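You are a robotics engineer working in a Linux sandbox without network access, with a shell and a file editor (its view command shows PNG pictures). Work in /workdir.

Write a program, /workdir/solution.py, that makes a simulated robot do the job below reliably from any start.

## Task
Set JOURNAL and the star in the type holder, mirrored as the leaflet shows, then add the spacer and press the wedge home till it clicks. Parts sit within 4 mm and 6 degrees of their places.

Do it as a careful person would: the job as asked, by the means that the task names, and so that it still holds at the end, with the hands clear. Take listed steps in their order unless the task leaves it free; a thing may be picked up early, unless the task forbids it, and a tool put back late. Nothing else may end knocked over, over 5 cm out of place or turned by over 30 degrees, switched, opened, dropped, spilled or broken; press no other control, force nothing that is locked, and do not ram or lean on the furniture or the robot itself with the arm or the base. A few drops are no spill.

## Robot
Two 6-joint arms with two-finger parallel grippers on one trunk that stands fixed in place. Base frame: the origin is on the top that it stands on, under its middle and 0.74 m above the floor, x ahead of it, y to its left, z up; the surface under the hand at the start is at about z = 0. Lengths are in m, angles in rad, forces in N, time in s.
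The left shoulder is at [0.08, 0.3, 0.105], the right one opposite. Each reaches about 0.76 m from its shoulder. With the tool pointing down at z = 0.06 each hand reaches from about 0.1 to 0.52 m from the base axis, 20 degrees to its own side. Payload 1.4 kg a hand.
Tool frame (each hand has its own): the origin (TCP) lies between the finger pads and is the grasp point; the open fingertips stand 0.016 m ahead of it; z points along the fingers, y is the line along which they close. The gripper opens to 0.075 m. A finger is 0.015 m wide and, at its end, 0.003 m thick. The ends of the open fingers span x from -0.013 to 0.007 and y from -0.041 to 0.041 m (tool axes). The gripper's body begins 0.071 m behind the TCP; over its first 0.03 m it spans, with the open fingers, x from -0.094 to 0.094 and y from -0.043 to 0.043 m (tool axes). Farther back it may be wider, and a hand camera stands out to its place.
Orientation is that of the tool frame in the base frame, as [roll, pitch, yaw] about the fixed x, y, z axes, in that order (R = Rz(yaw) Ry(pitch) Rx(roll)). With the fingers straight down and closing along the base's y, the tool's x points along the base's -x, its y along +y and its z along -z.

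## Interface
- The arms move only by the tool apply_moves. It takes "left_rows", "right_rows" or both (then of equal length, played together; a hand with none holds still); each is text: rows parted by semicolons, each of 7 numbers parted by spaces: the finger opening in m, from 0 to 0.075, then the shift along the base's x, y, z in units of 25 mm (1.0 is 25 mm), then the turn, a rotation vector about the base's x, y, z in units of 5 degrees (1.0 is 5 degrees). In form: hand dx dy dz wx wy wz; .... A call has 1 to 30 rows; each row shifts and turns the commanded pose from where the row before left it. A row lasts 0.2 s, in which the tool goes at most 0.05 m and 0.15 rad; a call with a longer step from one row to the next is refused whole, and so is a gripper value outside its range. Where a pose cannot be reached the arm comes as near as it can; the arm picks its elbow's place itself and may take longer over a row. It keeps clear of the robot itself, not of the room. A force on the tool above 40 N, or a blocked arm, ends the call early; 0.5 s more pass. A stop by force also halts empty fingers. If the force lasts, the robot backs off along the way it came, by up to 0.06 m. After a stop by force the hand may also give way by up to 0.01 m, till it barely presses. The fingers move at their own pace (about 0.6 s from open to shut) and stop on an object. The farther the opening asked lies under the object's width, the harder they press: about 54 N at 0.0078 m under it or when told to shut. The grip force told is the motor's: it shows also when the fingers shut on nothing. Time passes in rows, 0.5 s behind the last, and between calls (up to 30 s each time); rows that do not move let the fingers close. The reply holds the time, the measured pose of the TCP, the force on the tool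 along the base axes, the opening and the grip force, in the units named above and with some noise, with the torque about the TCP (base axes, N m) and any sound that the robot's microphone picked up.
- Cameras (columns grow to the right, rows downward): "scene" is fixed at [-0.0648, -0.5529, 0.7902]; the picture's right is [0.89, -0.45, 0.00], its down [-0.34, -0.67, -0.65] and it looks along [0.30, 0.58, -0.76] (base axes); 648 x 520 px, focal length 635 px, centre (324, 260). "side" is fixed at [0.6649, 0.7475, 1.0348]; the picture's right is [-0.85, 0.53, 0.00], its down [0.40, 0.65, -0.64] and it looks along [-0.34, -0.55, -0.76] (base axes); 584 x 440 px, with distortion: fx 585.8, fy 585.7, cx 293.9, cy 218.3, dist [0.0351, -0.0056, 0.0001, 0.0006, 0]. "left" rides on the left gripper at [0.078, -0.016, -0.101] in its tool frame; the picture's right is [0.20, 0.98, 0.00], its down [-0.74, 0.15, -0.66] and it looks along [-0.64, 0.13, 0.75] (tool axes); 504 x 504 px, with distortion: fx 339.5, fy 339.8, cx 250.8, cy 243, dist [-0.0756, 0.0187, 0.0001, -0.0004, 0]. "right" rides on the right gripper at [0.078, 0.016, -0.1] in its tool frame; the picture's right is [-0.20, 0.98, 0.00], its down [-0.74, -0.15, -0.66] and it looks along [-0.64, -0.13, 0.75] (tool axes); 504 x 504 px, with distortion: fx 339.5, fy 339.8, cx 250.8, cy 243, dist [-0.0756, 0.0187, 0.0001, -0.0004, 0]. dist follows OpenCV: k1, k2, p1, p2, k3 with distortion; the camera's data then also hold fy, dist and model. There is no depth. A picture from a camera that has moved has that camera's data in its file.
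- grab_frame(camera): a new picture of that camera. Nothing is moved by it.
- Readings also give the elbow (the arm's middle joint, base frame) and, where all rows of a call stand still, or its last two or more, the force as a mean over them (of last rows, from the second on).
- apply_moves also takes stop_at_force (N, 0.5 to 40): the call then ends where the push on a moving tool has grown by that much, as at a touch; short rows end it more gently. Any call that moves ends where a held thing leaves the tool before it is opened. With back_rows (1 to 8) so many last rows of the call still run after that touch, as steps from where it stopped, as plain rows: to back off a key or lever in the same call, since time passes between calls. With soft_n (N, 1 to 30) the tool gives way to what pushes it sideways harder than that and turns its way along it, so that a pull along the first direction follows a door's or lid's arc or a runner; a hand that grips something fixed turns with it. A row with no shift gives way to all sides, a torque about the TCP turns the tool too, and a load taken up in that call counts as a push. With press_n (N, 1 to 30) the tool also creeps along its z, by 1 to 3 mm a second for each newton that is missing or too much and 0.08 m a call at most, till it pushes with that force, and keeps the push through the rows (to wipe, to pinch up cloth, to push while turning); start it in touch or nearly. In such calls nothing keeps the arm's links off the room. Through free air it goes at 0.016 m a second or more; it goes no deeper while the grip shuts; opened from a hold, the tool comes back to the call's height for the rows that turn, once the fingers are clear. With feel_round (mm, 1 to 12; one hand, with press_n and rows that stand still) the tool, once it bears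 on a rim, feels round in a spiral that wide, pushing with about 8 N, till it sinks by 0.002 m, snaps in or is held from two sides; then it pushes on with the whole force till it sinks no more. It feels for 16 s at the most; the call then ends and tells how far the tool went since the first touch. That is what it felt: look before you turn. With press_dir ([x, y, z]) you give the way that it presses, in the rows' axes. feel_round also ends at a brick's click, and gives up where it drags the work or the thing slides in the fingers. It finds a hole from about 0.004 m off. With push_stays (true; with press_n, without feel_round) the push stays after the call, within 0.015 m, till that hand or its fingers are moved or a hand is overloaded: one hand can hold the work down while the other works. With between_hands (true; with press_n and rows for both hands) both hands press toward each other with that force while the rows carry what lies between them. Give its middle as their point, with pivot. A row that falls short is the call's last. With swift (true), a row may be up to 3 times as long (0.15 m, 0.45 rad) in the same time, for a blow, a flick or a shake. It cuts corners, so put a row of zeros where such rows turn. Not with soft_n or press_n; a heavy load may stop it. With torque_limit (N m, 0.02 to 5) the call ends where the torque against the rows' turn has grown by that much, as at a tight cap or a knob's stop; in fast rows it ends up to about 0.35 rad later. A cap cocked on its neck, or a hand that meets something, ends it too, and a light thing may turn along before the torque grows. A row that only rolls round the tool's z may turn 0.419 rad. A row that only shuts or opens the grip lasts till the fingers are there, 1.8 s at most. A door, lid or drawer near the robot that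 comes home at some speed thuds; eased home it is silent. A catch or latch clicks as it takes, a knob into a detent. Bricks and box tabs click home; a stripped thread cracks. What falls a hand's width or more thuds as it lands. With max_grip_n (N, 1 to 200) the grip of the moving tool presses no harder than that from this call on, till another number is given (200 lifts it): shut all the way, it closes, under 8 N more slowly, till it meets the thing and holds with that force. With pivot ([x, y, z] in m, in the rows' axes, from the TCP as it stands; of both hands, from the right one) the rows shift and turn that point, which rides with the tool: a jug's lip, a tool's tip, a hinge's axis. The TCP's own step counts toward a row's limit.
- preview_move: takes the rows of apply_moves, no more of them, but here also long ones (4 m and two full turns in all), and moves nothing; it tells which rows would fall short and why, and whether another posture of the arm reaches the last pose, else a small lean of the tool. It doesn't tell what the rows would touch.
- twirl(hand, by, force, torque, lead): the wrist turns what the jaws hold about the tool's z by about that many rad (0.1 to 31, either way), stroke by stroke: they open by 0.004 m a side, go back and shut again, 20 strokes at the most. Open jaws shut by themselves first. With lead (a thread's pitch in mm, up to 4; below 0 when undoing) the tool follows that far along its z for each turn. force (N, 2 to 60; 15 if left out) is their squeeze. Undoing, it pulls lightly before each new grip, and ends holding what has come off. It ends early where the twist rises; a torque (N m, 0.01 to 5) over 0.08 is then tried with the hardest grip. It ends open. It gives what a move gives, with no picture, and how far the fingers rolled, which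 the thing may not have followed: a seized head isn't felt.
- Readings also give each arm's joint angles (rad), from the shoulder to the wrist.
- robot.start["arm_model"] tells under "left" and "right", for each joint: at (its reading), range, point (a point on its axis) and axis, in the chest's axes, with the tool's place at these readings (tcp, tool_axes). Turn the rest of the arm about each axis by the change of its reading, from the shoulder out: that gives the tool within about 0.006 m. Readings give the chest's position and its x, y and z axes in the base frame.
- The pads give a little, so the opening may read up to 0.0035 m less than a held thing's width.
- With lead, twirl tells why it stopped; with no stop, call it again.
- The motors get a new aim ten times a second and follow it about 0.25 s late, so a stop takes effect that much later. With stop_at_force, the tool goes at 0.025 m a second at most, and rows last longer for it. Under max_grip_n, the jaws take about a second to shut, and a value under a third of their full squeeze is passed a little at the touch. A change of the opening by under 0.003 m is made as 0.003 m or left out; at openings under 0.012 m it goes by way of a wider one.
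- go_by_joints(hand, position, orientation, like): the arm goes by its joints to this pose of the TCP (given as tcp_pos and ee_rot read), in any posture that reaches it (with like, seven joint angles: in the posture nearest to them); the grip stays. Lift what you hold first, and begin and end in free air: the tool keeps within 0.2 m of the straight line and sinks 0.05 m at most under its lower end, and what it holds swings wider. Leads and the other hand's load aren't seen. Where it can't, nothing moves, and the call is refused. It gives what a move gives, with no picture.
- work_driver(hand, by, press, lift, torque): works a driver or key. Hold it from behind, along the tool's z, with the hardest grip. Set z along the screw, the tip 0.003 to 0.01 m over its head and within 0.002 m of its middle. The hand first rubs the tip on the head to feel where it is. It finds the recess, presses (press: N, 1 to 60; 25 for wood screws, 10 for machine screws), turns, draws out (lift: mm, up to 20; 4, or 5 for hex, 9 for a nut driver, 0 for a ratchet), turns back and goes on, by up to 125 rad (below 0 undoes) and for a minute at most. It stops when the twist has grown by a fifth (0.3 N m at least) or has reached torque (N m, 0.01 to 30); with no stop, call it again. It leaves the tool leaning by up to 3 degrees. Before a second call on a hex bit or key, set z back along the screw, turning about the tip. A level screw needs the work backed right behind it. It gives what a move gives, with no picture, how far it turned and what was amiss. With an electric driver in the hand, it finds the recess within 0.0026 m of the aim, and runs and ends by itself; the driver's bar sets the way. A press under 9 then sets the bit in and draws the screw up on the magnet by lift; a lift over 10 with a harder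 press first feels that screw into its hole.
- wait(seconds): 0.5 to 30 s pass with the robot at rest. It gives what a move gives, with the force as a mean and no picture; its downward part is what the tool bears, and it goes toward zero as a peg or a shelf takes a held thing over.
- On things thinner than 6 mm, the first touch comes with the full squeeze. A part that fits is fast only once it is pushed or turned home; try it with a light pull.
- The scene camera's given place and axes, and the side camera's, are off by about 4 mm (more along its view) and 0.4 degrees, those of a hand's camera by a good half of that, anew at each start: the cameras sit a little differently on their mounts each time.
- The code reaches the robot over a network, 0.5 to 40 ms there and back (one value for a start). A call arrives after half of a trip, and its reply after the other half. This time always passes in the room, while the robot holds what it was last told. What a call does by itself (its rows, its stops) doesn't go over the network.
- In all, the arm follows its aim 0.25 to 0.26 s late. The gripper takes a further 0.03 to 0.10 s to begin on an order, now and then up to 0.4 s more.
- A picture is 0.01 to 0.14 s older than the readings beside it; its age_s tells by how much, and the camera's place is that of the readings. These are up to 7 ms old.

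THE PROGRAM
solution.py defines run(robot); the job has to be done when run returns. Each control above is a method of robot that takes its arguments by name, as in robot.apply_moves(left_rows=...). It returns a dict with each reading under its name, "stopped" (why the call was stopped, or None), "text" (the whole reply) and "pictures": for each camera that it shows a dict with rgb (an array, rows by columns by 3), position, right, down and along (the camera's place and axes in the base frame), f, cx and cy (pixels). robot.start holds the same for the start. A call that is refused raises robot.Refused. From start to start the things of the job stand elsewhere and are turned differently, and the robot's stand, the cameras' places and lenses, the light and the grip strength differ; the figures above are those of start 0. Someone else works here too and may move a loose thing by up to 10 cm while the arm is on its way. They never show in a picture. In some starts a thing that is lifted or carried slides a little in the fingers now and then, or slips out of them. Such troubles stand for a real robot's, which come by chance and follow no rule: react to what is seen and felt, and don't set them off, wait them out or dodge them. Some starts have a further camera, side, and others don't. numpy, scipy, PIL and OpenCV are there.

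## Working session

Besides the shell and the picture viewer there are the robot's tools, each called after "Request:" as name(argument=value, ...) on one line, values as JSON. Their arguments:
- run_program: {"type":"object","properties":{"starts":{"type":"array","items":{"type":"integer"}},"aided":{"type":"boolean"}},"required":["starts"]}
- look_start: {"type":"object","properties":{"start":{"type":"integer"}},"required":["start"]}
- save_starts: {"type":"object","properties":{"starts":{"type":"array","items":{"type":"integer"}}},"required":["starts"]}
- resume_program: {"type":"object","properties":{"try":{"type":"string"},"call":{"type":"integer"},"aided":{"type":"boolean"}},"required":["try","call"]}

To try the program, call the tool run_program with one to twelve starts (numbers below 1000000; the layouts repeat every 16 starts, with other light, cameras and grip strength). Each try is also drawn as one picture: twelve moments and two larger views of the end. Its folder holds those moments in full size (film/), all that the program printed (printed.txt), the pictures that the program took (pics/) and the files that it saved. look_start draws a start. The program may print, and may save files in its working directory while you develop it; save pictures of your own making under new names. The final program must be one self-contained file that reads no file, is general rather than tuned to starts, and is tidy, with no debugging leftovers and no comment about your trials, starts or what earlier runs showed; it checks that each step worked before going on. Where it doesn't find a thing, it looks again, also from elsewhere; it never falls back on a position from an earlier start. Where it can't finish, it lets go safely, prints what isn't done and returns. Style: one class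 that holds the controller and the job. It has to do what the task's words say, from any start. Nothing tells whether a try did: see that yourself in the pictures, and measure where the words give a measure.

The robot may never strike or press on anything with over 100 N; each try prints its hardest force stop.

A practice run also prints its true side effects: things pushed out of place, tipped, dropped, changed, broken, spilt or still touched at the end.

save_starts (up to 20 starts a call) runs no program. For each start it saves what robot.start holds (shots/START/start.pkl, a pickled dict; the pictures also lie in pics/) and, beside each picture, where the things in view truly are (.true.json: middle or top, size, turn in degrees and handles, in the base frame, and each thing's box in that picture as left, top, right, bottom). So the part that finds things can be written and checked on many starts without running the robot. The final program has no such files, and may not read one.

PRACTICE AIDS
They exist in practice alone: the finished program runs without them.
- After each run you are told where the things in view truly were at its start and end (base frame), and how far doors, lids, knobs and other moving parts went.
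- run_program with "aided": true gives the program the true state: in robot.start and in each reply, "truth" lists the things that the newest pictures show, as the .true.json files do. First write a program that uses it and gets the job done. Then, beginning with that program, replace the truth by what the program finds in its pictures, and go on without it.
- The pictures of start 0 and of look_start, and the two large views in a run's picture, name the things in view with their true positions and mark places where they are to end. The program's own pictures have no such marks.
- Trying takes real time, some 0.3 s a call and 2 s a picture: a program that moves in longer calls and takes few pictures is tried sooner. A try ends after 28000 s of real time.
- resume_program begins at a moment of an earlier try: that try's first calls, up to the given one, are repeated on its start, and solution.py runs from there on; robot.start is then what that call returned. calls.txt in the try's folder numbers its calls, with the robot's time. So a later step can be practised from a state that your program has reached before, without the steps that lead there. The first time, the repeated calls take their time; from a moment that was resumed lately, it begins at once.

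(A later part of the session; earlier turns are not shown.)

```bash
cd /workdir && sed -n 1,420p src/d_class.py
```

```text
# --------------------------------------------------------------------------------------------- job

class Typesetter:
    """Controls both arms and does the job. A step that goes wrong raises RuntimeError and is tried anew."""

    def __init__(self, robot):
        self.robot, self.reply = robot, robot.start
        self.random = np.random.default_rng(0)
        self.models = {name: part_model(name) for name in SIZES} | {"holder": holder_model()}
        self.arms = {hand: arm_geometry(robot.start, hand) for hand in HANDS}
        self.cameras = [camera for camera in robot.start["pictures"] if camera not in HANDS]
        self.things, self.leaflet, self.hints, self.viewpoints = {}, None, [], []
        self.holder_lost, self.clicked, self.seated, self.unchecked = True, False, set(), []
        self.last_seen, self.ghosts = {}, collections.defaultdict(list)
        self.mat, self.table_edges, self.walls = np.zeros(GROUND.shape[:2], np.uint8), None, None
        sizes = [ARM_ERRORS.shape[1]] * len(HANDS) + [6] * len(self.models)
        ends = np.cumsum(sizes)
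        self.slots = {name: np.arange(end - size, end) for name, size, end in zip([*HANDS, *self.models], sizes, ends)}
        self.state, self.covariance = np.zeros(ends[-1]), np.zeros((ends[-1], ends[-1]))
        for hand, arm in self.arms.items():
            tool, slot = read_tool(robot.start, hand), self.slots[hand]
            self.state[slot], self.covariance[slot, slot] = ARM_ERRORS[0], ARM_ERRORS[1] ** 2
            arm.mount = inverse(tool) @ camera_of(robot.start["pictures"][hand])
            arm.joints, arm.slack, arm.opening, arm.parked = solve(arm, tool), np.zeros(6), WIDE_OPEN, None
            arm.barred, arm.failed = [], []
            self.restart(hand)

    # ---- what is known

    def locate(self, name, state=None):
        """The pose of the table, of a hand's tool or of a thing, for the filter's state or several others."""
        state = self.state if state is None else state
        if name == "table":
            return np.eye(4)
        if name in HANDS:
            return true_tool(self.arms[name], self.arms[name].joints, state[..., self.slots[name]])
        thing = self.things[name]
        return self.locate(thing.parent, state) @ nudged(thing.anchor, state[..., self.slots[name]])

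    def relative(self, name, parent):
        return inverse(self.locate(parent)) @ self.locate(name)

    def camera(self, hand, state):
        return self.locate(hand, state) @ self.arms[hand].mount @ twist(state[..., self.slots[hand][MOUNT]])

    def on(self, *parents):
        return [name for name in SIZES if name in self.things and self.things[name].parent in parents]

    def missing(self, colour):
        return [name for name in SIZES if COLOURS[name] == colour and name not in self.things]

    def solids(self, names):
        return [(self.locate(name), faces) for name in names for faces in self.models[name].solids]

    def put(self, name, parent, anchor, deviations):
        """Starts anew on a thing that rests at this pose in its parent's frame."""
        slot = self.slots[name]
        self.things[name] = SimpleNamespace(parent=parent, anchor=anchor)
        self.state[slot] = self.covariance[slot] = self.covariance[:, slot] = 0
        self.loosen(name, deviations)

    def loosen(self, name, deviations):
        self.covariance[self.slots[name], self.slots[name]] += deviations ** 2

    def put_on_table(self, name, place, doubt):
        place = squared(place, 2)
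        place[2, 3] = np.abs(place[2, :3]) @ self.models[name].half
        self.put(name, "table", place, spread(doubt, doubt, 0.1, 0.2, 0.2, doubt))

    def expect(self, hand, name):
        """The pose of a thing in the hand's camera, and how it changes with the filter's state."""
        states = self.state + 1e-6 * np.eye(len(self.state) + 1, len(self.state), -1)
        poses = inverse(self.camera(hand, states)) @ self.locate(name, states)
        return poses[0], untwist(inverse(poses[0]) @ poses[1:]).T / 1e-6

    def fuse(self, view, name, fit, limit=np.inf):
        """Takes in a fitted pose; the odder it is, the less it counts, and beyond the limit not at all."""
        floor = (0.15 * MM, 0.012, 0.8 * DEG) if name in SIZES else (0.15 * MM, 0.003, 0.15 * DEG)
        noise, before = fit.covariance + sight_spread(fit.pose, *floor, 0, UP), self.state
        for _ in range(2):
            expected, jacobian = self.expect(view.hand, name)
            surprise = untwist(inverse(expected) @ fit.measured) + jacobian @ (self.state - before)
            own = jacobian @ self.covariance @ jacobian.T
            oddness = surprise @ np.linalg.solve(own + noise, surprise)
            if oddness > limit:
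                self.state = before
                return oddness
            total = own + noise * max(1, oddness / 15)
            gain = np.linalg.solve(total, jacobian @ self.covariance).T
            self.state = before + gain @ surprise
        self.covariance -= gain @ total @ gain.T
        self.covariance = (self.covariance + self.covariance.T) / 2
        return oddness

    def note_tool(self, hand, tool):
        """Takes in a new reading of the tool's pose; what was learnt of the posture fades with the way gone."""
        arm, drift = self.arms[hand], self.slots[hand][DRIFT]
        joints = solve(arm, tool)
        if np.isnan(joints).any():
            joints = np.delete(self.reply[f"{hand}_joint angles"], 2)
        kept = np.exp(-length(joints - arm.joints) / 0.6)
        arm.slack, arm.joints = np.clip(arm.slack + (joints - arm.joints) / (0.12 * DEG), -1, 1), joints
        self.state[drift] *= kept
        self.covariance[drift] *= kept
        self.covariance[:, drift] *= kept
        self.covariance[drift, drift] += (1 - kept ** 2) * ARM_ERRORS[1, DRIFT] ** 2

    # ---- room to move

    def reach(self, hand, tools, margin=0.04):
        """The joints that bring the true tool to these poses; NaN where they come too near a limit."""
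        arm, errors = self.arms[hand], self.state[self.slots[hand]]
        true = solve(arm, inverse(on_base(arm, errors)) @ tools)
        joints = true - give(arm, true - errors[OFFSET], errors)
        return np.where(leeway(arm, joints)[..., None] > margin, joints, np.nan)

    def balls(self, hand, joints, opening, load=()):
        """Balls for the arm's links and then for the hand and its load, at each of these joint poses."""
        arm, errors = self.arms[hand], self.state[self.slots[hand]]
        own = np.array([*hand_balls(opening, np.sign(arm.mount[1, 3])), *[(*point, 0, 0) for point in load]])
        middles = carry(true_tool(arm, joints, errors), own[:, :3])
        sizes = np.broadcast_to(own[:, 3:], middles.shape[:-1] + (2,))
        return link_balls(arm, joints + give(arm, joints, errors)), np.concatenate([middles, sizes], -1)

    def robot_balls(self, hand, resting):
        """Balls for the foot, both bases and each arm but the one named, parked or as it stands."""
        balls = [FOOT] + [[(*arm.base[:2], z, 0.047) for z in (0.03, 0.07, 0.11)] for arm in self.arms.values()]
        for other, arm in self.arms.items():
            if other != hand:
                balls += [some[:, :4] for some in self.balls(other, arm.parked if resting else arm.joints, WIDE_OPEN)]
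        return np.concatenate(balls)

    def leaflet_boxes(self):
        if self.leaflet is None:
            return []
        half = np.array([LEAFLET_SIZE[0], 0.01, LEAFLET_SIZE[1]]) / 2
        return [(self.leaflet @ pose(turn(0, -LEAFLET_LEAN)) @ shift(0, half[1], half[2]), half),
                (self.leaflet @ shift(0, 0.14, 0.08), np.array([half[0], 0.06, 0.08]))]

    def holder_boxes(self):
        if "holder" not in self.things:
            return []
        return [(self.locate("holder") @ shift(*middle), half) for middle, half in np.array(HOLDER_BLOCKS) * MM]

    def plate_boxes(self):
        return [(shift(*arm.base), np.array([0.036, 0.1, 0.02])) for arm in self.arms.values()]

    def low_boxes(self, without=None):
        """The poses and half sizes of what stands on the table."""
        parts = [(self.locate(name), self.models[name].half) for name in self.on("table", "holder") if name != without]
        return self.plate_boxes() + parts + self.holder_boxes()

    def on_table(self, points, margin=-0.03):
        return (points[..., :2] @ self.table_edges[:, :2].T + self.table_edges[:, 2]).max(-1) < -margin

    def to_walls(self, balls):
        """The room that balls have left to where a wall may stand, a little beyond the table."""
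        return 40 * MM - ((balls[..., :2] @ self.walls[:, :2].T + self.walls[:, 2]).max(-1) + balls[..., 3]).max(-1)

    def clearance(self, hand, joints, opening, without=None, load=(), floor=0.0, resting=True):
        """The room left at each of these joint poses: to what lies on the table, and to all that is large."""
        links, own = self.balls(hand, joints, opening, load)
        gaps = (own[..., 2] - own[..., 3]).min(1) - floor
        for frame, half in self.low_boxes(without):
            near = box_distance(own[:, ::-4, :3], frame, half).min(1) < 0.07
            gaps[near] = np.minimum(gaps[near], (box_distance(own[near, :, :3], frame, half) - own[0, :, 3]).min(1))
        moving, fixed = np.concatenate([links[:, 4:], own], 1), self.robot_balls(hand, resting)
        fixed = fixed[fixed[:, 3] > 0]
        to_fixed = (cdist(moving[..., :3].reshape(-1, 3), fixed[:, :3]) - fixed[:, 3]).min(1).reshape(len(joints), -1)
        to_upper_arm = (length(own[:, :, None, :3] - links[:, None, :5, :3]) - links[:, None, :5, 3]).min(2)
        wide = [to_fixed - moving[..., 3:].sum(-1) + 6 * MM, to_upper_arm - own[..., 3:].sum(-1) + 6 * MM,
                length(moving[..., :2]) - POLE[0, 3] - moving[..., 3] - 2 * MM, self.to_walls(moving)[:, None]]
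        wide += [box_distance(moving[..., :3], *box) - moving[..., 3] - 5 * MM for box in self.leaflet_boxes()]
        return np.array([gaps, np.hstack(wide).min(1)])

    # ---- motion

    def restart(self, hand):
        arm = self.arms[hand]
        arm.aim, arm.command, arm.lead, arm.bias = arm.joints, forward(arm, arm.joints), np.zeros(6), np.zeros(6)

    def send(self, hand, path, opening=None):
        """Plays one row for each joint pose and leads each joint by its friction."""
        arm = self.arms[hand]
        arm.opening = arm.opening if opening is None else opening
        for first in range(0, len(path), 30):
            rows, aim, lead, command = [], arm.aim, arm.lead, arm.command
            for joints in path[first:first + 30]:
                aim, lead, before = joints, np.clip(lead + 2 * (joints - aim), -FRICTION, FRICTION), command
                command = forward(arm, aim + lead + arm.bias)
                rows.append(row_text(arm.opening, command, before))
            self.reply = self.robot.apply_moves(**{f"{hand}_rows": ";".join(rows)})
            arm.aim, arm.lead, arm.command = aim, lead, command
            self.note_tool(hand, read_tool(self.reply, hand))
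            stopped = self.reply["stopped"]
            if re.search("snap|click", str(self.reply.get("heard"))) and "spacer" in self.seated:
                self.clicked = True
            if stopped or "out of reach" in self.reply["text"]:
                stopped = stopped or "a pose was out of reach"
                self.restart(hand)
            self.check_hold(hand)
            if stopped:
                arm.failed.append(path[-1])
                raise RuntimeError(f"the {hand} arm stopped: {stopped}")

    def check_hold(self, hand):
        for name in self.on(hand):
            if self.reply[f"{hand}_grip_width"] < self.arms[hand].opening + 2 * MM:
                self.lose(name)
                raise RuntimeError("it slipped out")

    def lose(self, name):
        """Forgets where the part is. A spot at which this happens twice is likely to hold a mere look-alike."""
        spot = self.locate(name)[:3, 3]
        if length(spot - self.last_seen.get(name, np.inf)) < 12 * MM:
            self.ghosts[name].append(spot)
        self.last_seen[name], self.hints = spot, []
        del self.things[name]
        self.seated.discard(name)
        near = self.beside_holder(spot) < 0.1
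        self.unchecked = [other for other in self.on("holder") if near or other in self.unchecked]

    def rest(self, hand):
        """Accepts where the arm has come to rest in free air, so that the next move starts from there."""
        arm = self.arms[hand]
        offset = arm.aim + arm.lead + arm.bias - arm.joints
        arm.lead = np.clip(offset - arm.bias, -FRICTION, FRICTION)
        arm.aim, arm.bias = arm.joints, offset - arm.lead

    def glide(self, hand, joints, stride=0.012):
        """A short move with no regard to what is in the way."""
        arm = self.arms[hand]
        if np.isnan(joints).any():
            raise RuntimeError(f"the {hand} arm can't reach the pose")
        self.send(hand, timed(arm, joint_path(arm, arm.aim, joints), stride))
        if self.reply[f"{hand}_force"][2] > 13:
            arm.failed.append(joints)
            raise RuntimeError(f"the {hand} hand came down on something")
        self.rest(hand)

    def settle(self, hand, tool, tolerance, tries=3):
        """Glides to a pose in free air and trims it till the fingertips are within the tolerance."""
        for _ in range(tries):
            self.glide(hand, self.reach(hand, tool, 0.0))
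            if self.miss(hand, tool) < tolerance:
                break

    def miss(self, hand, tool):
        error = difference(tool @ shift(*FINGERTIP), self.locate(hand) @ shift(*FINGERTIP))
        return length(error * [1, 1, 0.5, 0.025, 0.025, 0.025])

    def travel(self, hand, goal, opening=None, onward=()):
        """Parks the other arm and goes to the joint pose."""
        for other, arm in self.arms.items():
            if other != hand and np.abs(arm.aim - arm.parked).max() > 0.1:
                self.follow(other, arm.parked, WIDE_OPEN)
        self.follow(hand, goal, opening, onward)

    def follow(self, hand, goal, opening, onward=()):
        path = timed(self.arms[hand], self.route(hand, goal, opening, onward), 0.028 if self.on(hand) else 0.04)
        self.send(hand, path, None if self.on(hand) else opening)
        self.rest(hand)

    def raised(self, hand, tools, height):
        """Poses this high above the given ones; at either end of the arm's reach they slant towards its middle."""
        radial = (tools[..., :3, 3] - self.arms[hand].base) * [1, 1, 0]
        radius, height = length(radial)[..., None], np.asarray(height)[..., None]
        slant = (np.clip((0.15 - radius) / 0.04, 0, 1.3) * np.clip(height - 20 * MM, 0, 30 * MM)
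                 - np.clip((radius - 0.55) / 0.2, 0, 0.4) * height)
        return pose(position=height * UP + slant * radial / radius) @ tools

    def above(self, hand, tool, height):
        """The joints for a pose this high above the given one, or somewhat less where a limit is in the way."""
        joints = self.reach(hand, self.raised(hand, tool, np.linspace(1, 0.5, 6) * height), 0.0)
        return joints[np.isnan(joints[:, 0]).argmin()]

    def hover(self, hand, tool, opening=None):
        """Travels to above the pose, if the arm can come down from there with some play."""
        around = pose(position=np.array([(1, 0, 0), (0, 1, 0), (-1, 0, 0), (0, -1, 0)]) * 5 * MM) @ tool
        onward = [joints for joints in self.reach(hand, around, 0.02) if not np.isnan(joints).any()]
        self.travel(hand, self.above(hand, tool, HOVER), opening, onward)

    def route(self, hand, goal, opening, onward):
        """The shortest free way found to the joint pose, from which the arm can also go on through further ones."""
        arm, start = self.arms[hand], self.arms[hand].aim
        if np.isnan(goal).any():
            raise RuntimeError(f"the {hand} arm can't reach the pose")
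        load = [point for name in self.on(hand)
                for point in carry(self.relative(name, hand), corners(self.models[name].half))]
        width = self.reply[f"{hand}_grip_width"] if load else max(arm.opening, opening or 0)

        def room(path):
            gaps = self.clearance(hand, path, width, load=load, floor=30 * MM, resting=False)
            return np.r_[gaps, [leeway(arm, path)]]

        def free(*ends):
            path = joint_path(arm, *ends)
            return not repeats(refused, path[1:-1]).any() and np.all(room(path) >= least)

        onward_by, inward_by = self.random.uniform((-0.3, 0), 1.3, (200, 1, 2)).clip(0, 1).transpose(2, 0, 1)
        stops = start + onward_by * (goal - start)
        stops += inward_by * np.r_[0, 1, 1, 1, 1, 0] * (self.folded(hand, 0, 0.15) - stops)
        stops += self.random.uniform(0, 1, (200, 1)) ** 2 * self.random.normal(0, [0.2] * 5 + [0.8], (200, 6))
        stops = stops[np.argsort(length(stops - start) + length(goal - stops))]
        at_ends, refused = room(np.array([start, goal])).min(1, keepdims=True) - [[2 * MM], [2 * MM], [0.01]], []
        for wanted in [(12 * MM, 25 * MM, 0.02)] * 2 + [(8 * MM, 8 * MM, 0.02)] * 3:
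            least = np.minimum(np.c_[list(wanted)], at_ends)
            way = find_way(start, goal, (stop for stop in stops if np.all(room(stop[None]) >= least)), free)
            if way is not None:
                path = joint_path(arm, *way)
                samples = path[np.linspace(1, len(path) - 1, min(len(path) - 1, 26)).astype(int)]
                _, short = self.preview(hand, [*samples, *onward], width)
                if not short:
                    return path
                if short[0] >= len(samples) or len(samples) in short:
                    break
                refused.append(samples[short[0] - 1])
        arm.failed.append(goal)
        raise RuntimeError(f"the {hand} arm finds no free way")

    def preview(self, hand, path, opening):
        """What the robot itself says against rows along the path, and the numbers of those that fall short."""
        tools = [self.arms[hand].command, *forward(self.arms[hand], np.array(path))]
        rows = ";".join(row_text(opening, tool, before) for before, tool in zip(tools, tools[1:]))
        text = self.robot.preview_move(**{f"{hand}_rows": rows})["text"]
        short = re.search(r"fall short: row ([\d, ]+)", text)
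        return text, [int(number) for number in short.group(1).split(",")] if short else []

    def meets_body(self, hand, tool):
        """Whether the robot's own body is in the way of this pose or of the one above it; if so, bars it."""
        arm = self.arms[hand]
        for joints in self.reach(hand, self.raised(hand, tool, [0, HOVER]), 0.0):
            if np.isnan(joints).any():
                return True
            text, _ = self.preview(hand, [joints], 0.045)
            if "robot's body" in text and "no clear posture" in text:
                arm.barred.append(joints)
                return True
        return False

    def folded(self, hand, swing, radius=0.2):
        """Joints that draw the hand in above the table, swung outward by this angle."""
        arm = self.arms[hand]
        heading = swing * np.sign(arm.base[1])
        return solve(arm, pose(pointing(heading, 15 * DEG), arm.base + turn(2, heading) @ [radius, 0, 0.16]))

    def rise(self, hand, height=HOVER):
        arm, tool = self.arms[hand], self.locate(hand)
        stops = [self.above(hand, tool, share * height) for share in (0.4, 1)]
        if np.isnan(stops).any():
            raise RuntimeError(f"the {hand} arm can't rise")
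        self.send(hand, timed(arm, joint_path(arm, arm.aim, *stops), 0.012))
        self.rest(hand)

    def lower(self, hand, tool):
        self.glide(hand, self.reach(hand, tool, 0.0), 0.004)

    def set_fingers(self, hand, opening):
        self.send(hand, [self.arms[hand].aim] * 2, opening)

    # ---- seeing

    def snap(self, camera):
        """A new picture with its camera's true pose, its colours and masks that leave the robot out."""
        picture = self.robot.grab_frame(camera=camera)["pictures"][camera]
        view = SimpleNamespace(picture=picture, image=np.float32(picture["rgb"]), camera=camera_of(picture),
                               hand=camera, solids=[])
        gripper, view.depth = np.zeros(view.image.shape[:2], np.uint8), np.full(view.image.shape[:2], 9, "f4")
        if camera in HANDS:
            view.camera = self.camera(camera, self.state)
            tool = inverse(view.camera) @ self.locate(camera)
            for hull in hand_hulls(self.reply[f"{camera}_grip_width"]):
                view.solids.append((tool, faces_of(hull)))
                cv2.fillConvexPoly(gripper, cv2.convexHull(np.int32(project(picture, carry(tool, hull)))), 1)
        balls = np.r_[POLE, self.robot_balls(camera, resting=False)]
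        middles = carry(inverse(view.camera), balls[:, :3])
        for middle, radius in sorted(zip(middles, balls[:, 3]), key=lambda ball: -ball[0][2]):
            if middle[2] > 0.06 and length(middle[:2]) < 1.4 * middle[2]:
                size = (radius + (0 if camera in HANDS else 0.008)) * picture["f"] / middle[2]
                cv2.circle(view.depth, np.int32(project(picture, middle)), int(size), middle[2], cv2.FILLED)
        view.depth[:4] = view.depth[-4:] = view.depth[:, :4] = view.depth[:, -4:] = 0
        free = (view.depth > 8) & (cv2.dilate(gripper, np.ones((9, 9), np.uint8)) == 0)
        view.free, view.colours = np.float32(free), colour_classes(picture["rgb"], free)
        self.map_table(view)
        return view

    def map_table(self, view):
        """Adds what is seen of the table to its outline. A wall may stand at each edge but the robot's own."""
        near = length(GROUND - view.camera[:3, 3]) < (1.4 if view.hand in HANDS else 2.2) * view.camera[2, 3]
        pixels = project(view.picture, carry(inverse(view.camera), GROUND))
        self.mat |= near & (sample(cv2.erode(view.colours["mat"], np.ones((5, 5), np.uint8)), pixels) > 0.9)
        outlines = cv2.findContours(cv2.morphologyEx(self.mat, cv2.MORPH_OPEN, np.ones((3, 3), np.uint8)),
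                                    cv2.RETR_EXTERNAL, cv2.CHAIN_APPROX_SIMPLE)[0]
        points = [GROUND[line[:, 0, 1], line[:, 0, 0], :2] for line in outlines if cv2.contourArea(line) > 100]
        points += [corners(0.06, arm.base)[:, :2] for arm in self.arms.values()] + [corners(0.06)[:, :2]]
        self.table_edges = ConvexHull(np.concatenate(points)).equations
        own_side = self.table_edges[self.table_edges[:, 2].argmax(), :2]
        self.walls = self.table_edges[self.table_edges[:, :2] @ own_side < 0.6]

    def fit(self, view, name, guess, covariance):
        """Fits a thing's edges near the guess, with all else that is known as what may hide them."""
        model, solids = self.models[name], list(view.solids)
        for other in self.things:
            frame = inverse(self.camera(view.hand, self.state)) @ self.locate(other)
            if other != name and length(frame[:3, 3] - guess[:3, 3]) < 0.2:
                solids += [(frame, faces) for faces in self.models[other].solids]
        solids += [(None, faces) for faces in model.solids]
        if name == "holder":
            model = with_handle(model, inverse(guess)[:3, 3])
        elif inverse(guess)[2, 3] < model.half[2]:
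            model = SimpleNamespace(**vars(model) | {"bright": np.zeros_like(model.bright)})
        return fit_edges(view, model, guess, covariance, solids)

    def track(self, view, name, moved=np.zeros(6)):
        """Refines a known thing that may have moved so much; False if it isn't there, None if it is out of sight."""
        slot, covariance = self.slots[name], self.covariance.copy()
        covariance[slot, slot] += moved ** 2
        guess, jacobian = self.expect(view.hand, name)
```

```bash
cd /workdir && sed -n 420,760p src/d_class.py
```

```text
        guess, jacobian = self.expect(view.hand, name)
        doubt = 2 * jacobian @ covariance @ jacobian.T + np.diag(spread(0.3, 0.3, 0.3, 0.3, 0.3, 0.3) ** 2)
        fit = self.fit(view, name, guess, doubt)
        if fit is None or fit.share < (0.12 if name == "holder" else 0.35):
            return None
        if fit.score < LEAST_MATCH[name]:
            return False
        self.covariance = covariance
        self.fuse(view, name, fit)
        view.camera = self.camera(view.hand, self.state)
        return True

    def calibrate_camera(self, hand):
        """Finds from the fingers' outlines how the camera sits on the hand."""
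        for opening in (0.046, WIDE_OPEN):
            self.set_fingers(hand, opening)
            view = self.snap(hand)
            guess, jacobian = self.expect(hand, hand)
            doubt = 2 * jacobian @ self.covariance @ jacobian.T + np.diag(spread(0.3, 0.3, 0.3, 0.1, 0.1, 0.1) ** 2)
            fit = fit_edges(view, finger_model(self.reply[f"{hand}_grip_width"]), guess, doubt, tries=16)
            if fit is not None and fit.score > 0.5:
                self.fuse(view, hand, fit)

    def look_at(self, point, distance, hands=HANDS, side=np.zeros(3)):
        """Takes a picture of the point from a nearby pose, if it can from a new one and from this side."""
        heading, lean, stretch = (grid.ravel() for grid in np.meshgrid(
            np.arange(0, 360, 15) * DEG, np.arange(-45, 41, 12) * DEG, [1, 1.2, 1.5, 1.9]))
        used = np.array([eye for aim, eye in self.viewpoints if length(aim - point) < 0.04]).reshape(-1, 3)
        choices = []
        for hand in hands:
            arm, rotations = self.arms[hand], pointing(heading, lean)
            eyes = point - rotations @ (arm.mount[:3, :3] @ [0, -0.29, 0.96]) * (distance * stretch)[:, None]
            joints = self.reach(hand, pose(rotations, eyes - rotations @ arm.mount[:3, 3]), 0.08)
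            usable = np.flatnonzero(~np.isnan(joints[:, 0]))
            if len(usable):
                usable = usable[self.clearance(hand, joints[usable], WIDE_OPEN, floor=30 * MM).min(0) > 25 * MM]
            costs = (0.5 * length(joints - arm.aim) + 3 * lean ** 2 + 5 * (stretch - 1)
                     + 4 * np.exp(-(cdist(eyes, used) / 0.14) ** 2).sum(1) - 7 * (eyes - point) @ side / (distance * stretch))
            choices += [(costs[i], hand, joints[i], eyes[i]) for i in usable]
        for _, hand, joints, eye in sorted(choices, key=lambda choice: choice[0])[:12:3]:
            self.viewpoints.append((point, eye))
            with contextlib.suppress(RuntimeError):
                self.travel(hand, joints, WIDE_OPEN)
                return self.snap(hand)
        return None

    def outward(self, hand):
        """How far the folded arm can swing outward and keep off the walls."""
        swings = np.arange(70, -30, -10) * DEG
        room = self.to_walls(np.concatenate(self.balls(hand, np.array([self.folded(hand, swing) for swing in swings]),
                                                       WIDE_OPEN), 1))
        return swings[np.minimum(room, 30 * MM).argmax()]

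    def overviews(self):
        """Pictures of the fixed cameras with the arms drawn in and swung two ways."""
        views = []
        for inward in (60 * DEG, 0):
            for hand, arm in self.arms.items():
                swing = self.outward(hand)
                arm.parked = self.folded(hand, swing)
                with contextlib.suppress(RuntimeError):
                    self.follow(hand, self.folded(hand, max(swing - inward, -35 * DEG)), WIDE_OPEN)
            views += [self.snap(camera) for camera in self.cameras]
        return views

    def strays(self, view):
        """Blobs on the table that no known thing explains."""
        found = []
        for colour in LARGEST_BLOB:
            boxes = self.leaflet_boxes() + self.holder_boxes()[-1:]
            if colour == "grey":
                boxes += self.plate_boxes() + [(self.leaflet @ shift(0, 0.09, 0), np.array([0.225, 0.1, 0.03]))]
            alike = [name for name in self.things if COLOURS.get(name, "grey") == colour]
            solids = self.solids(alike) + [(frame, faces_of(corners(half))) for frame, half in boxes]
            found += find_blobs(view, colour, render(view, solids, (5 if view.hand in HANDS else 9) * MM)[1] > 0)
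        return [blob for blob in found if self.on_table(blob.spot)]

    def identify(self, view, spot):
        """Tells which loose letter stands upright at the spot, and takes it into the filter."""
        names = [name for name in GLYPHS if name not in self.on("holder", *HANDS)]
        matches, fits = read_face(view, spot, names), []
        for likeness, name, place in matches[:10]:
            if likeness > max(0.78, matches[0][0] - 0.07):
                guess = inverse(view.camera) @ place
                fit = self.fit(view, name, guess, sight_spread(guess, MM, 0.03, 2 * DEG, 3 * DEG, view.camera[2, :3]))
                if fit is not None and fit.score > 0.55:
                    fits.append((fit.score + 0.5 * likeness, name, place, fit))
        if not fits:
            return None
        _, name, place, fit = max(fits, key=lambda entry: entry[0])
        if name in self.on("table"):
            # If it hasn't moved, this tells how the arms' readings differ.
            known, twins = self.things[name], twins_of(name)
            known.anchor = known.anchor @ twins[length(difference(place, known.anchor @ twins)[:, 3:]).argmin()]
            self.fuse(view, name, fit, 16)
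            place = self.camera(view.hand, self.state) @ fit.pose
        self.put_on_table(name, place, 15)
        self.fuse(view, name, fit)
        view.camera = self.camera(view.hand, self.state)
        return name

    def take_in(self, view):
        """Identifies the upright letters among the strays in a hand's picture, and notes the others."""
        for blob in self.strays(view):
            upright = blob.colour == "brass" and blob.clear and self.beside_holder(blob.spot) > 10 * MM
            if not (upright and self.identify(view, blob.spot)):
                self.hints.append(blob)

    def beside_holder(self, point):
        return min(box_distance(point * [1, 1, 0], *box) for box in self.holder_boxes())

    def explanations(self, views, name, spot):
        """Ways in which the part may lie near the spot, each with its merit, name, pose and its edges' match."""
        half, found = self.models[name].half, []
        raised = name in self.last_seen and self.beside_holder(spot) < 0.03
        search = (0.04, [0, FLOOR, RAIL_TOP, FLOOR + 0.023]) if raised else (0.02, [0, 0.008])
        hand, home = max(HANDS, key=[view.hand for view in views].count), self.locate("holder") @ place_of(name)
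        blocks = likely_poses([view for view in views if view.hand == hand], name, spot, *search, self.random)
        blocks += [(np.inf, home)] * int(raised and length(home[:2, 3] - spot[:2]) < 0.04)
        for (score, block), bonus in zip(blocks, (0.05, 0, 0.05)):
            core = carry(block, corners(half - 3.5 * MM))
            if (score < (25 if name == "spacer" and self.beside_holder(block[:3, 3]) < 0 else 120)
                    or min(box_distance(core, *box).min() for box in self.low_boxes()) < 0
                    or any(length(block[:3, 3] - ghost) < 12 * MM for ghost in self.ghosts[name])):
                continue
            turns = [resting for resting in restings() if np.abs(np.abs(resting) @ half - half).max() < 2.6 * MM]
            as_seen = [block if raised else seen_at(view, name, block) for view in views]
            for turned in pose(turns[:1] if name == "spacer" else turns):
                fits = []
                for view, place in zip(views, as_seen @ turned):
                    guess = inverse(view.camera) @ place
                    fit = self.fit(view, name, guess, sight_spread(guess, 2 * MM, 0.02, 5 * DEG, 0, UP))
                    if fit is not None and fit.share > 0.35:
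                        vote = face_vote(view, name, view.camera @ fit.pose) * fit.share
                        fits.append((fit.score, fit.outline if name in GLYPHS else fit.score, vote))
                if len(fits) > 1:
                    match, shape, vote = np.mean(fits, 0)
                    found.append((shape + bonus + vote * len(fits) / 2, name, place, match))
        return found

    def examine(self, colour, spot):
        """Looks at a spot from several sides to tell which missing part of this colour lies there, and how."""
        views, self.viewpoints, spot, side = [], [], np.r_[spot[:2], 0.016], np.zeros(3)
        for count in range(1, 6):
            view, before = self.look_at(spot, 0.2, side=side), self.missing(colour)
            if view is None:
                return
            if self.beside_holder(spot) < 0.15:
                self.track(view, "holder", spread(1.5, 1.5, 0, 0, 0, 1))
            self.take_in(view)
            near = [blob.spot for blob in self.strays(view)
                    if blob.colour == colour and length(blob.spot - spot) < 0.06]
            names, views = self.missing(colour), views + [view]
            if not names or not (near or names == before and (views[1:] or self.beside_holder(spot) < 0.03)):
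                return
            spot = min(near, key=lambda other: length(other - spot), default=spot)
            alike = [name for name in self.things if COLOURS.get(name, "grey") == colour]
            view.clues = clues(view, colour, self.solids(alike), self.solids(self.on("table", "holder", *HANDS)),
                               self.solids(["holder"]))
            if count > (2 if names[1:] else 1):
                found = [entry for name in names for entry in self.explanations(views, name, spot)]
                if not found or self.decide(found, view, 0.04 * (5 - count)):
                    return
                side = max(found, key=lambda entry: entry[0] - (entry[2][2, 2] < -0.5))[2][:3, 2]

    def decide(self, explanations, view, lead):
        """Takes the best explanation into the filter if it has this lead over all that differ from it."""
        merit, name, place, match = max(explanations, key=lambda entry: entry[0])
        rivals = [other[0] for other in explanations if other[1] != name
                  or length(difference(other[2], place @ twins_of(name))[:, 3:]).min() > 30 * DEG]
        least = LEAST_MATCH[name] if self.beside_holder(place[:3, 3]) < 0.01 else 0.56
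        if match < least or merit - max(rivals, default=0) < lead:
            return False
        level, lowest = np.abs(place[2, :3]).max() > np.cos(2 * DEG), carry(place, self.models[name].hull)[:, 2].min()
        if level and lowest < 2 * MM:
            self.put_on_table(name, place, 5)
        else:
            parent = "holder" if self.beside_holder(place[:3, 3]) < 0 else "table"
            self.put(name, parent, inverse(self.locate(parent)) @ place, spread(2, 2, 2, 6, 6, 6))
            self.unchecked += [name] * (parent == "holder")
        self.track(view, name)
        return True

    def find_holder(self, views=None):
        """Finds the holder in the fixed cameras' pictures or else all over the table, and measures it."""
        self.measure_holder(views or self.overviews())
        if self.holder_lost:
            self.measure_holder(list(self.scan(self.locate("holder")[:3, 3])))
        if self.holder_lost:
            raise RuntimeError("it isn't to be seen")

    def measure_holder(self, views):
        inside = functools.partial(self.on_table, margin=0.05)
        guess = coarse_search(views, HOLDER_MARKS, inside)
        self.put("holder", "table", guess, spread(8, 8, 0.05, 0.02, 0.02, 2))
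        for hand in sorted(HANDS, key=lambda hand: -length(self.arms[hand].base - guess[:3, 3])):
            for _ in range(2):
                view = self.look_at(carry(self.locate("holder"), [0, 0.02, FLOOR]), 0.25, [hand])
                if view is None:
                    break
                guess = inverse(view.camera) @ coarse_search([view], HOLDER_MARKS, inside)
                fit = self.fit(view, "holder", guess, sight_spread(guess, 4 * MM, 0.04, 3 * DEG, 2 * DEG, view.camera[2, :3]))
                if fit is not None and fit.score > 0.5:
                    self.fuse(view, "holder", fit)
                    self.holder_lost = False

    def survey(self):
        for hand, arm in self.arms.items():
            swing = arm.joints[0] * arm.sign * np.sign(arm.base[1])
            self.send(hand, timed(arm, joint_path(arm, arm.aim, self.folded(hand, swing)), 0.04))
            self.rest(hand)
            self.calibrate_camera(hand)
        for camera in self.cameras:
            self.snap(camera)
        views = self.overviews()
        self.leaflet = coarse_search(views, LEAFLET_MARKS, self.on_table, 0.01)
        self.find_holder(views)
        self.hints = [blob for view in views for blob in self.strays(view)]

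    def follow_hints(self, colour):
        """Examines the noted spots of a colour, first those seen often and nearby, till no such part is missing."""
        looked = []
        while self.missing(colour):
            done = looked + [self.locate(name)[:3, 3] for name in self.on("table") if COLOURS[name] == colour]
            spots = [hint.spot[:2] for hint in self.hints if hint.colour == colour
                     and all(length(hint.spot[:2] - other[:2]) > 0.018 for other in done)]
            if not spots:
                return
            sightings = (cdist(spots, spots) < 0.025).sum(1).clip(0, 3)
            ways = length(spots - (looked[-1] if looked else spots[0]))
            looked.append(spots[np.argmin(ways - 0.3 * sightings)])
            self.examine(colour, looked[-1])

    def scan(self, first):
        """Pictures of the whole table from the hands, beginning near a spot."""
        spots = GROUND[::20, ::20].reshape(-1, 3)
        spots = spots[self.on_table(spots, -0.05) & (cdist(spots, [arm.base for arm in self.arms.values()]).min(1) < 0.7)]
        for spot in sorted(spots, key=lambda spot: length(spot - first)):
            view = self.look_at(spot, 0.26)
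            if view is not None:
                yield view

    def search(self, colour):
        """Looks for missing parts at the noted spots, with the fixed cameras, on the holder and all over the table."""
        first = self.last_seen.get(self.missing(colour)[0])
        if first is not None:
            self.examine(colour, first)
        self.follow_hints(colour)
        if self.missing(colour):
            self.hints = [blob for view in self.overviews() for blob in self.strays(view)]
            self.follow_hints(colour)
        for along in (-0.07, 0, 0.07):
            if set(self.missing(colour)) & set(self.last_seen):
                self.examine(colour, carry(self.locate("holder"), [along, 0, 0]))
        views = self.scan(self.locate("holder")[:3, 3] if first is None else first)
        while self.missing(colour):
            view, self.hints = next(views, None), []
            if view is None:
                self.ghosts.clear()
                raise RuntimeError(f"{', '.join(self.missing(colour))} can't be seen")
            self.take_in(view)
            self.follow_hints(colour)

    # ---- planning

    def holding_costs(self, name, hand, tools, opening, exact=True):
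        """What speaks against holding the part with the tool at these poses and coming down to them."""
        arm, costs = self.arms[hand], np.full(len(tools), np.inf, "f4")
        outline, chosen = hand_balls(opening, np.sign(arm.mount[1, 3])), np.flatnonzero(tools[:, 2, 2] < -0.5)
        room = (tools[chosen, 2, :3] @ outline[:, :3].T - outline[:, 3]).min(1) + tools[chosen, 2, 3]
        chosen, room = chosen[room > 0.5 * MM], room[room > 0.5 * MM]
        joints = self.reach(hand, self.raised(hand, tools[chosen], [[0], [HOVER]] if exact else [[0]]))
        margin, berth = leeway(arm, joints).min(0) * ~repeats(arm.barred, joints).any(0), np.ones(len(chosen))
        if exact and np.any(margin > 0):
            low, high = (self.clearance(hand, level[margin > 0], opening, name) for level in joints)
            room[margin > 0], berth[margin > 0] = np.minimum(low, high - [[8 * MM], [0]])
        lean = np.arccos(-tools[chosen, 2, 2].clip(-1, 1))
        awkward = ((lean / (30 * DEG)) ** 2 + 8 * (0.22 - margin).clip(0) + 4 * repeats(arm.failed, joints).max(0)
                   + (6 - room / MM).clip(0) ** 2 / 10 + 2 * (2 - room / MM).clip(0) + (35 - berth / MM).clip(0) ** 2 / 250)
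        costs[chosen] = np.where((margin > 0) & (room > 0.5 * MM) & (berth > 2 * MM), awkward, np.inf)
        return costs

    def stages(self, name, rotations):
        """Poses on free parts of the table at which the part may be put down to be taken anew."""
        spots = GROUND[::3, ::3].reshape(-1, 3) + 0.015 * UP
        spots = spots[self.on_table(spots, 0.08) & (spots[:, 0] > 0.11)]
        room = np.min([box_distance(spots, *box) for box in self.low_boxes(name)]
                      + [box_distance(spots, *box) - 0.06 for box in self.leaflet_boxes()], 0)
        reach = np.array([np.abs(length(spots - arm.base) - 0.33) for arm in self.arms.values()])
        ways = length(spots - self.locate(name)[:3, 3]) + length(spots - self.locate("holder")[:3, 3])
        chosen = []
        for awkward in (reach.max(0), *reach):
            costs = 8 * awkward + ways + 30 * (0.08 - room).clip(0) + np.where(room > 0.04, 0, np.inf)
            for _ in range(3):
                chosen.append(spots[costs.argmin()])
                costs = costs + 10 * (length(spots - chosen[-1]) < 0.07)
        return np.array([pose(turn(2, heading) @ rotation, (*spot[:2], np.abs(rotation[2]) @ self.models[name].half))
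                         for rotation in rotations for spot in np.unique(chosen, axis=0)
                         for heading in np.arange(0, 360, 30) * DEG])

    def plan(self, name, aside=False):
        """The hand, the grasp and the target of the part's next move, which is to its place or to a stage."""
        model, place, holding = self.models[name], self.locate(name), self.things[name].parent
        tools, weakness = grasps_of(model)

        def costs_at(places, exact=True, opening=2 * model.half.max() + 16 * MM):
            return np.array([[self.holding_costs(name, hand, poses, opening, exact) for hand in HANDS]
                             for poses in (where @ tools for where in places)])

        if holding in HANDS:
            tools, weakness = np.r_[tools, [self.relative(holding, name)]], np.r_[weakness, 9]
            here = np.full((len(HANDS), len(tools)), np.inf)
            here[HANDS.index(holding), -1] = 0
        else:
            here = costs_at([place])[0] + weakness
        goals = place_of(name) @ twins_of(name)
        grazing = 8 * (-(goals[:, None, None] @ tools)[..., 2, 0] - 0.4).clip(0)
        across = np.where(np.abs(tools[:, 1, 1]) > 0.99, grazing, np.inf)
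        there = costs_at(self.locate("holder") @ shift(z=MM) @ goals, opening=25 * MM) + across

        def best(onward, targets):
            """The cheapest first move that the robot's body allows, with its cost and its target's number."""
            while True:
                total = here + onward
                target, hand, grasp = np.unravel_index(total.argmin(), total.shape)
                similar = length(difference(tools, tools[grasp]) * [10, 10, 10, 1, 1, 1]) < 0.1
                if np.isfinite(total.min()) and holding not in HANDS and self.meets_body(HANDS[hand], place @ tools[grasp]):
                    here[hand, similar] = np.inf
                elif np.isfinite(total.min()) and self.meets_body(HANDS[hand], targets[target] @ tools[grasp]):
                    onward[target, hand, similar] = np.inf
                else:
                    return total.min(), target, HANDS[hand], tools[grasp]

        direct_cost, goal, *grip = best(there + (np.inf if aside else 0), self.locate("holder") @ goals)
        direct = (*grip, "holder", goals[goal]) if np.isfinite(direct_cost) else None
        if direct_cost < 6:
            return direct
        level = squared(place, 2)[:3, :3]
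        on_the_way = [level] * int(level[2, 2] < 0.9) + list(turn(1, [np.pi / 2, -np.pi / 2])) * int(level[2, 2] < -0.9)
        stages = self.stages(name, [np.eye(3), *on_the_way])
        via, checked, there = costs_at(stages, False), set(), there.min(0) + weakness
```

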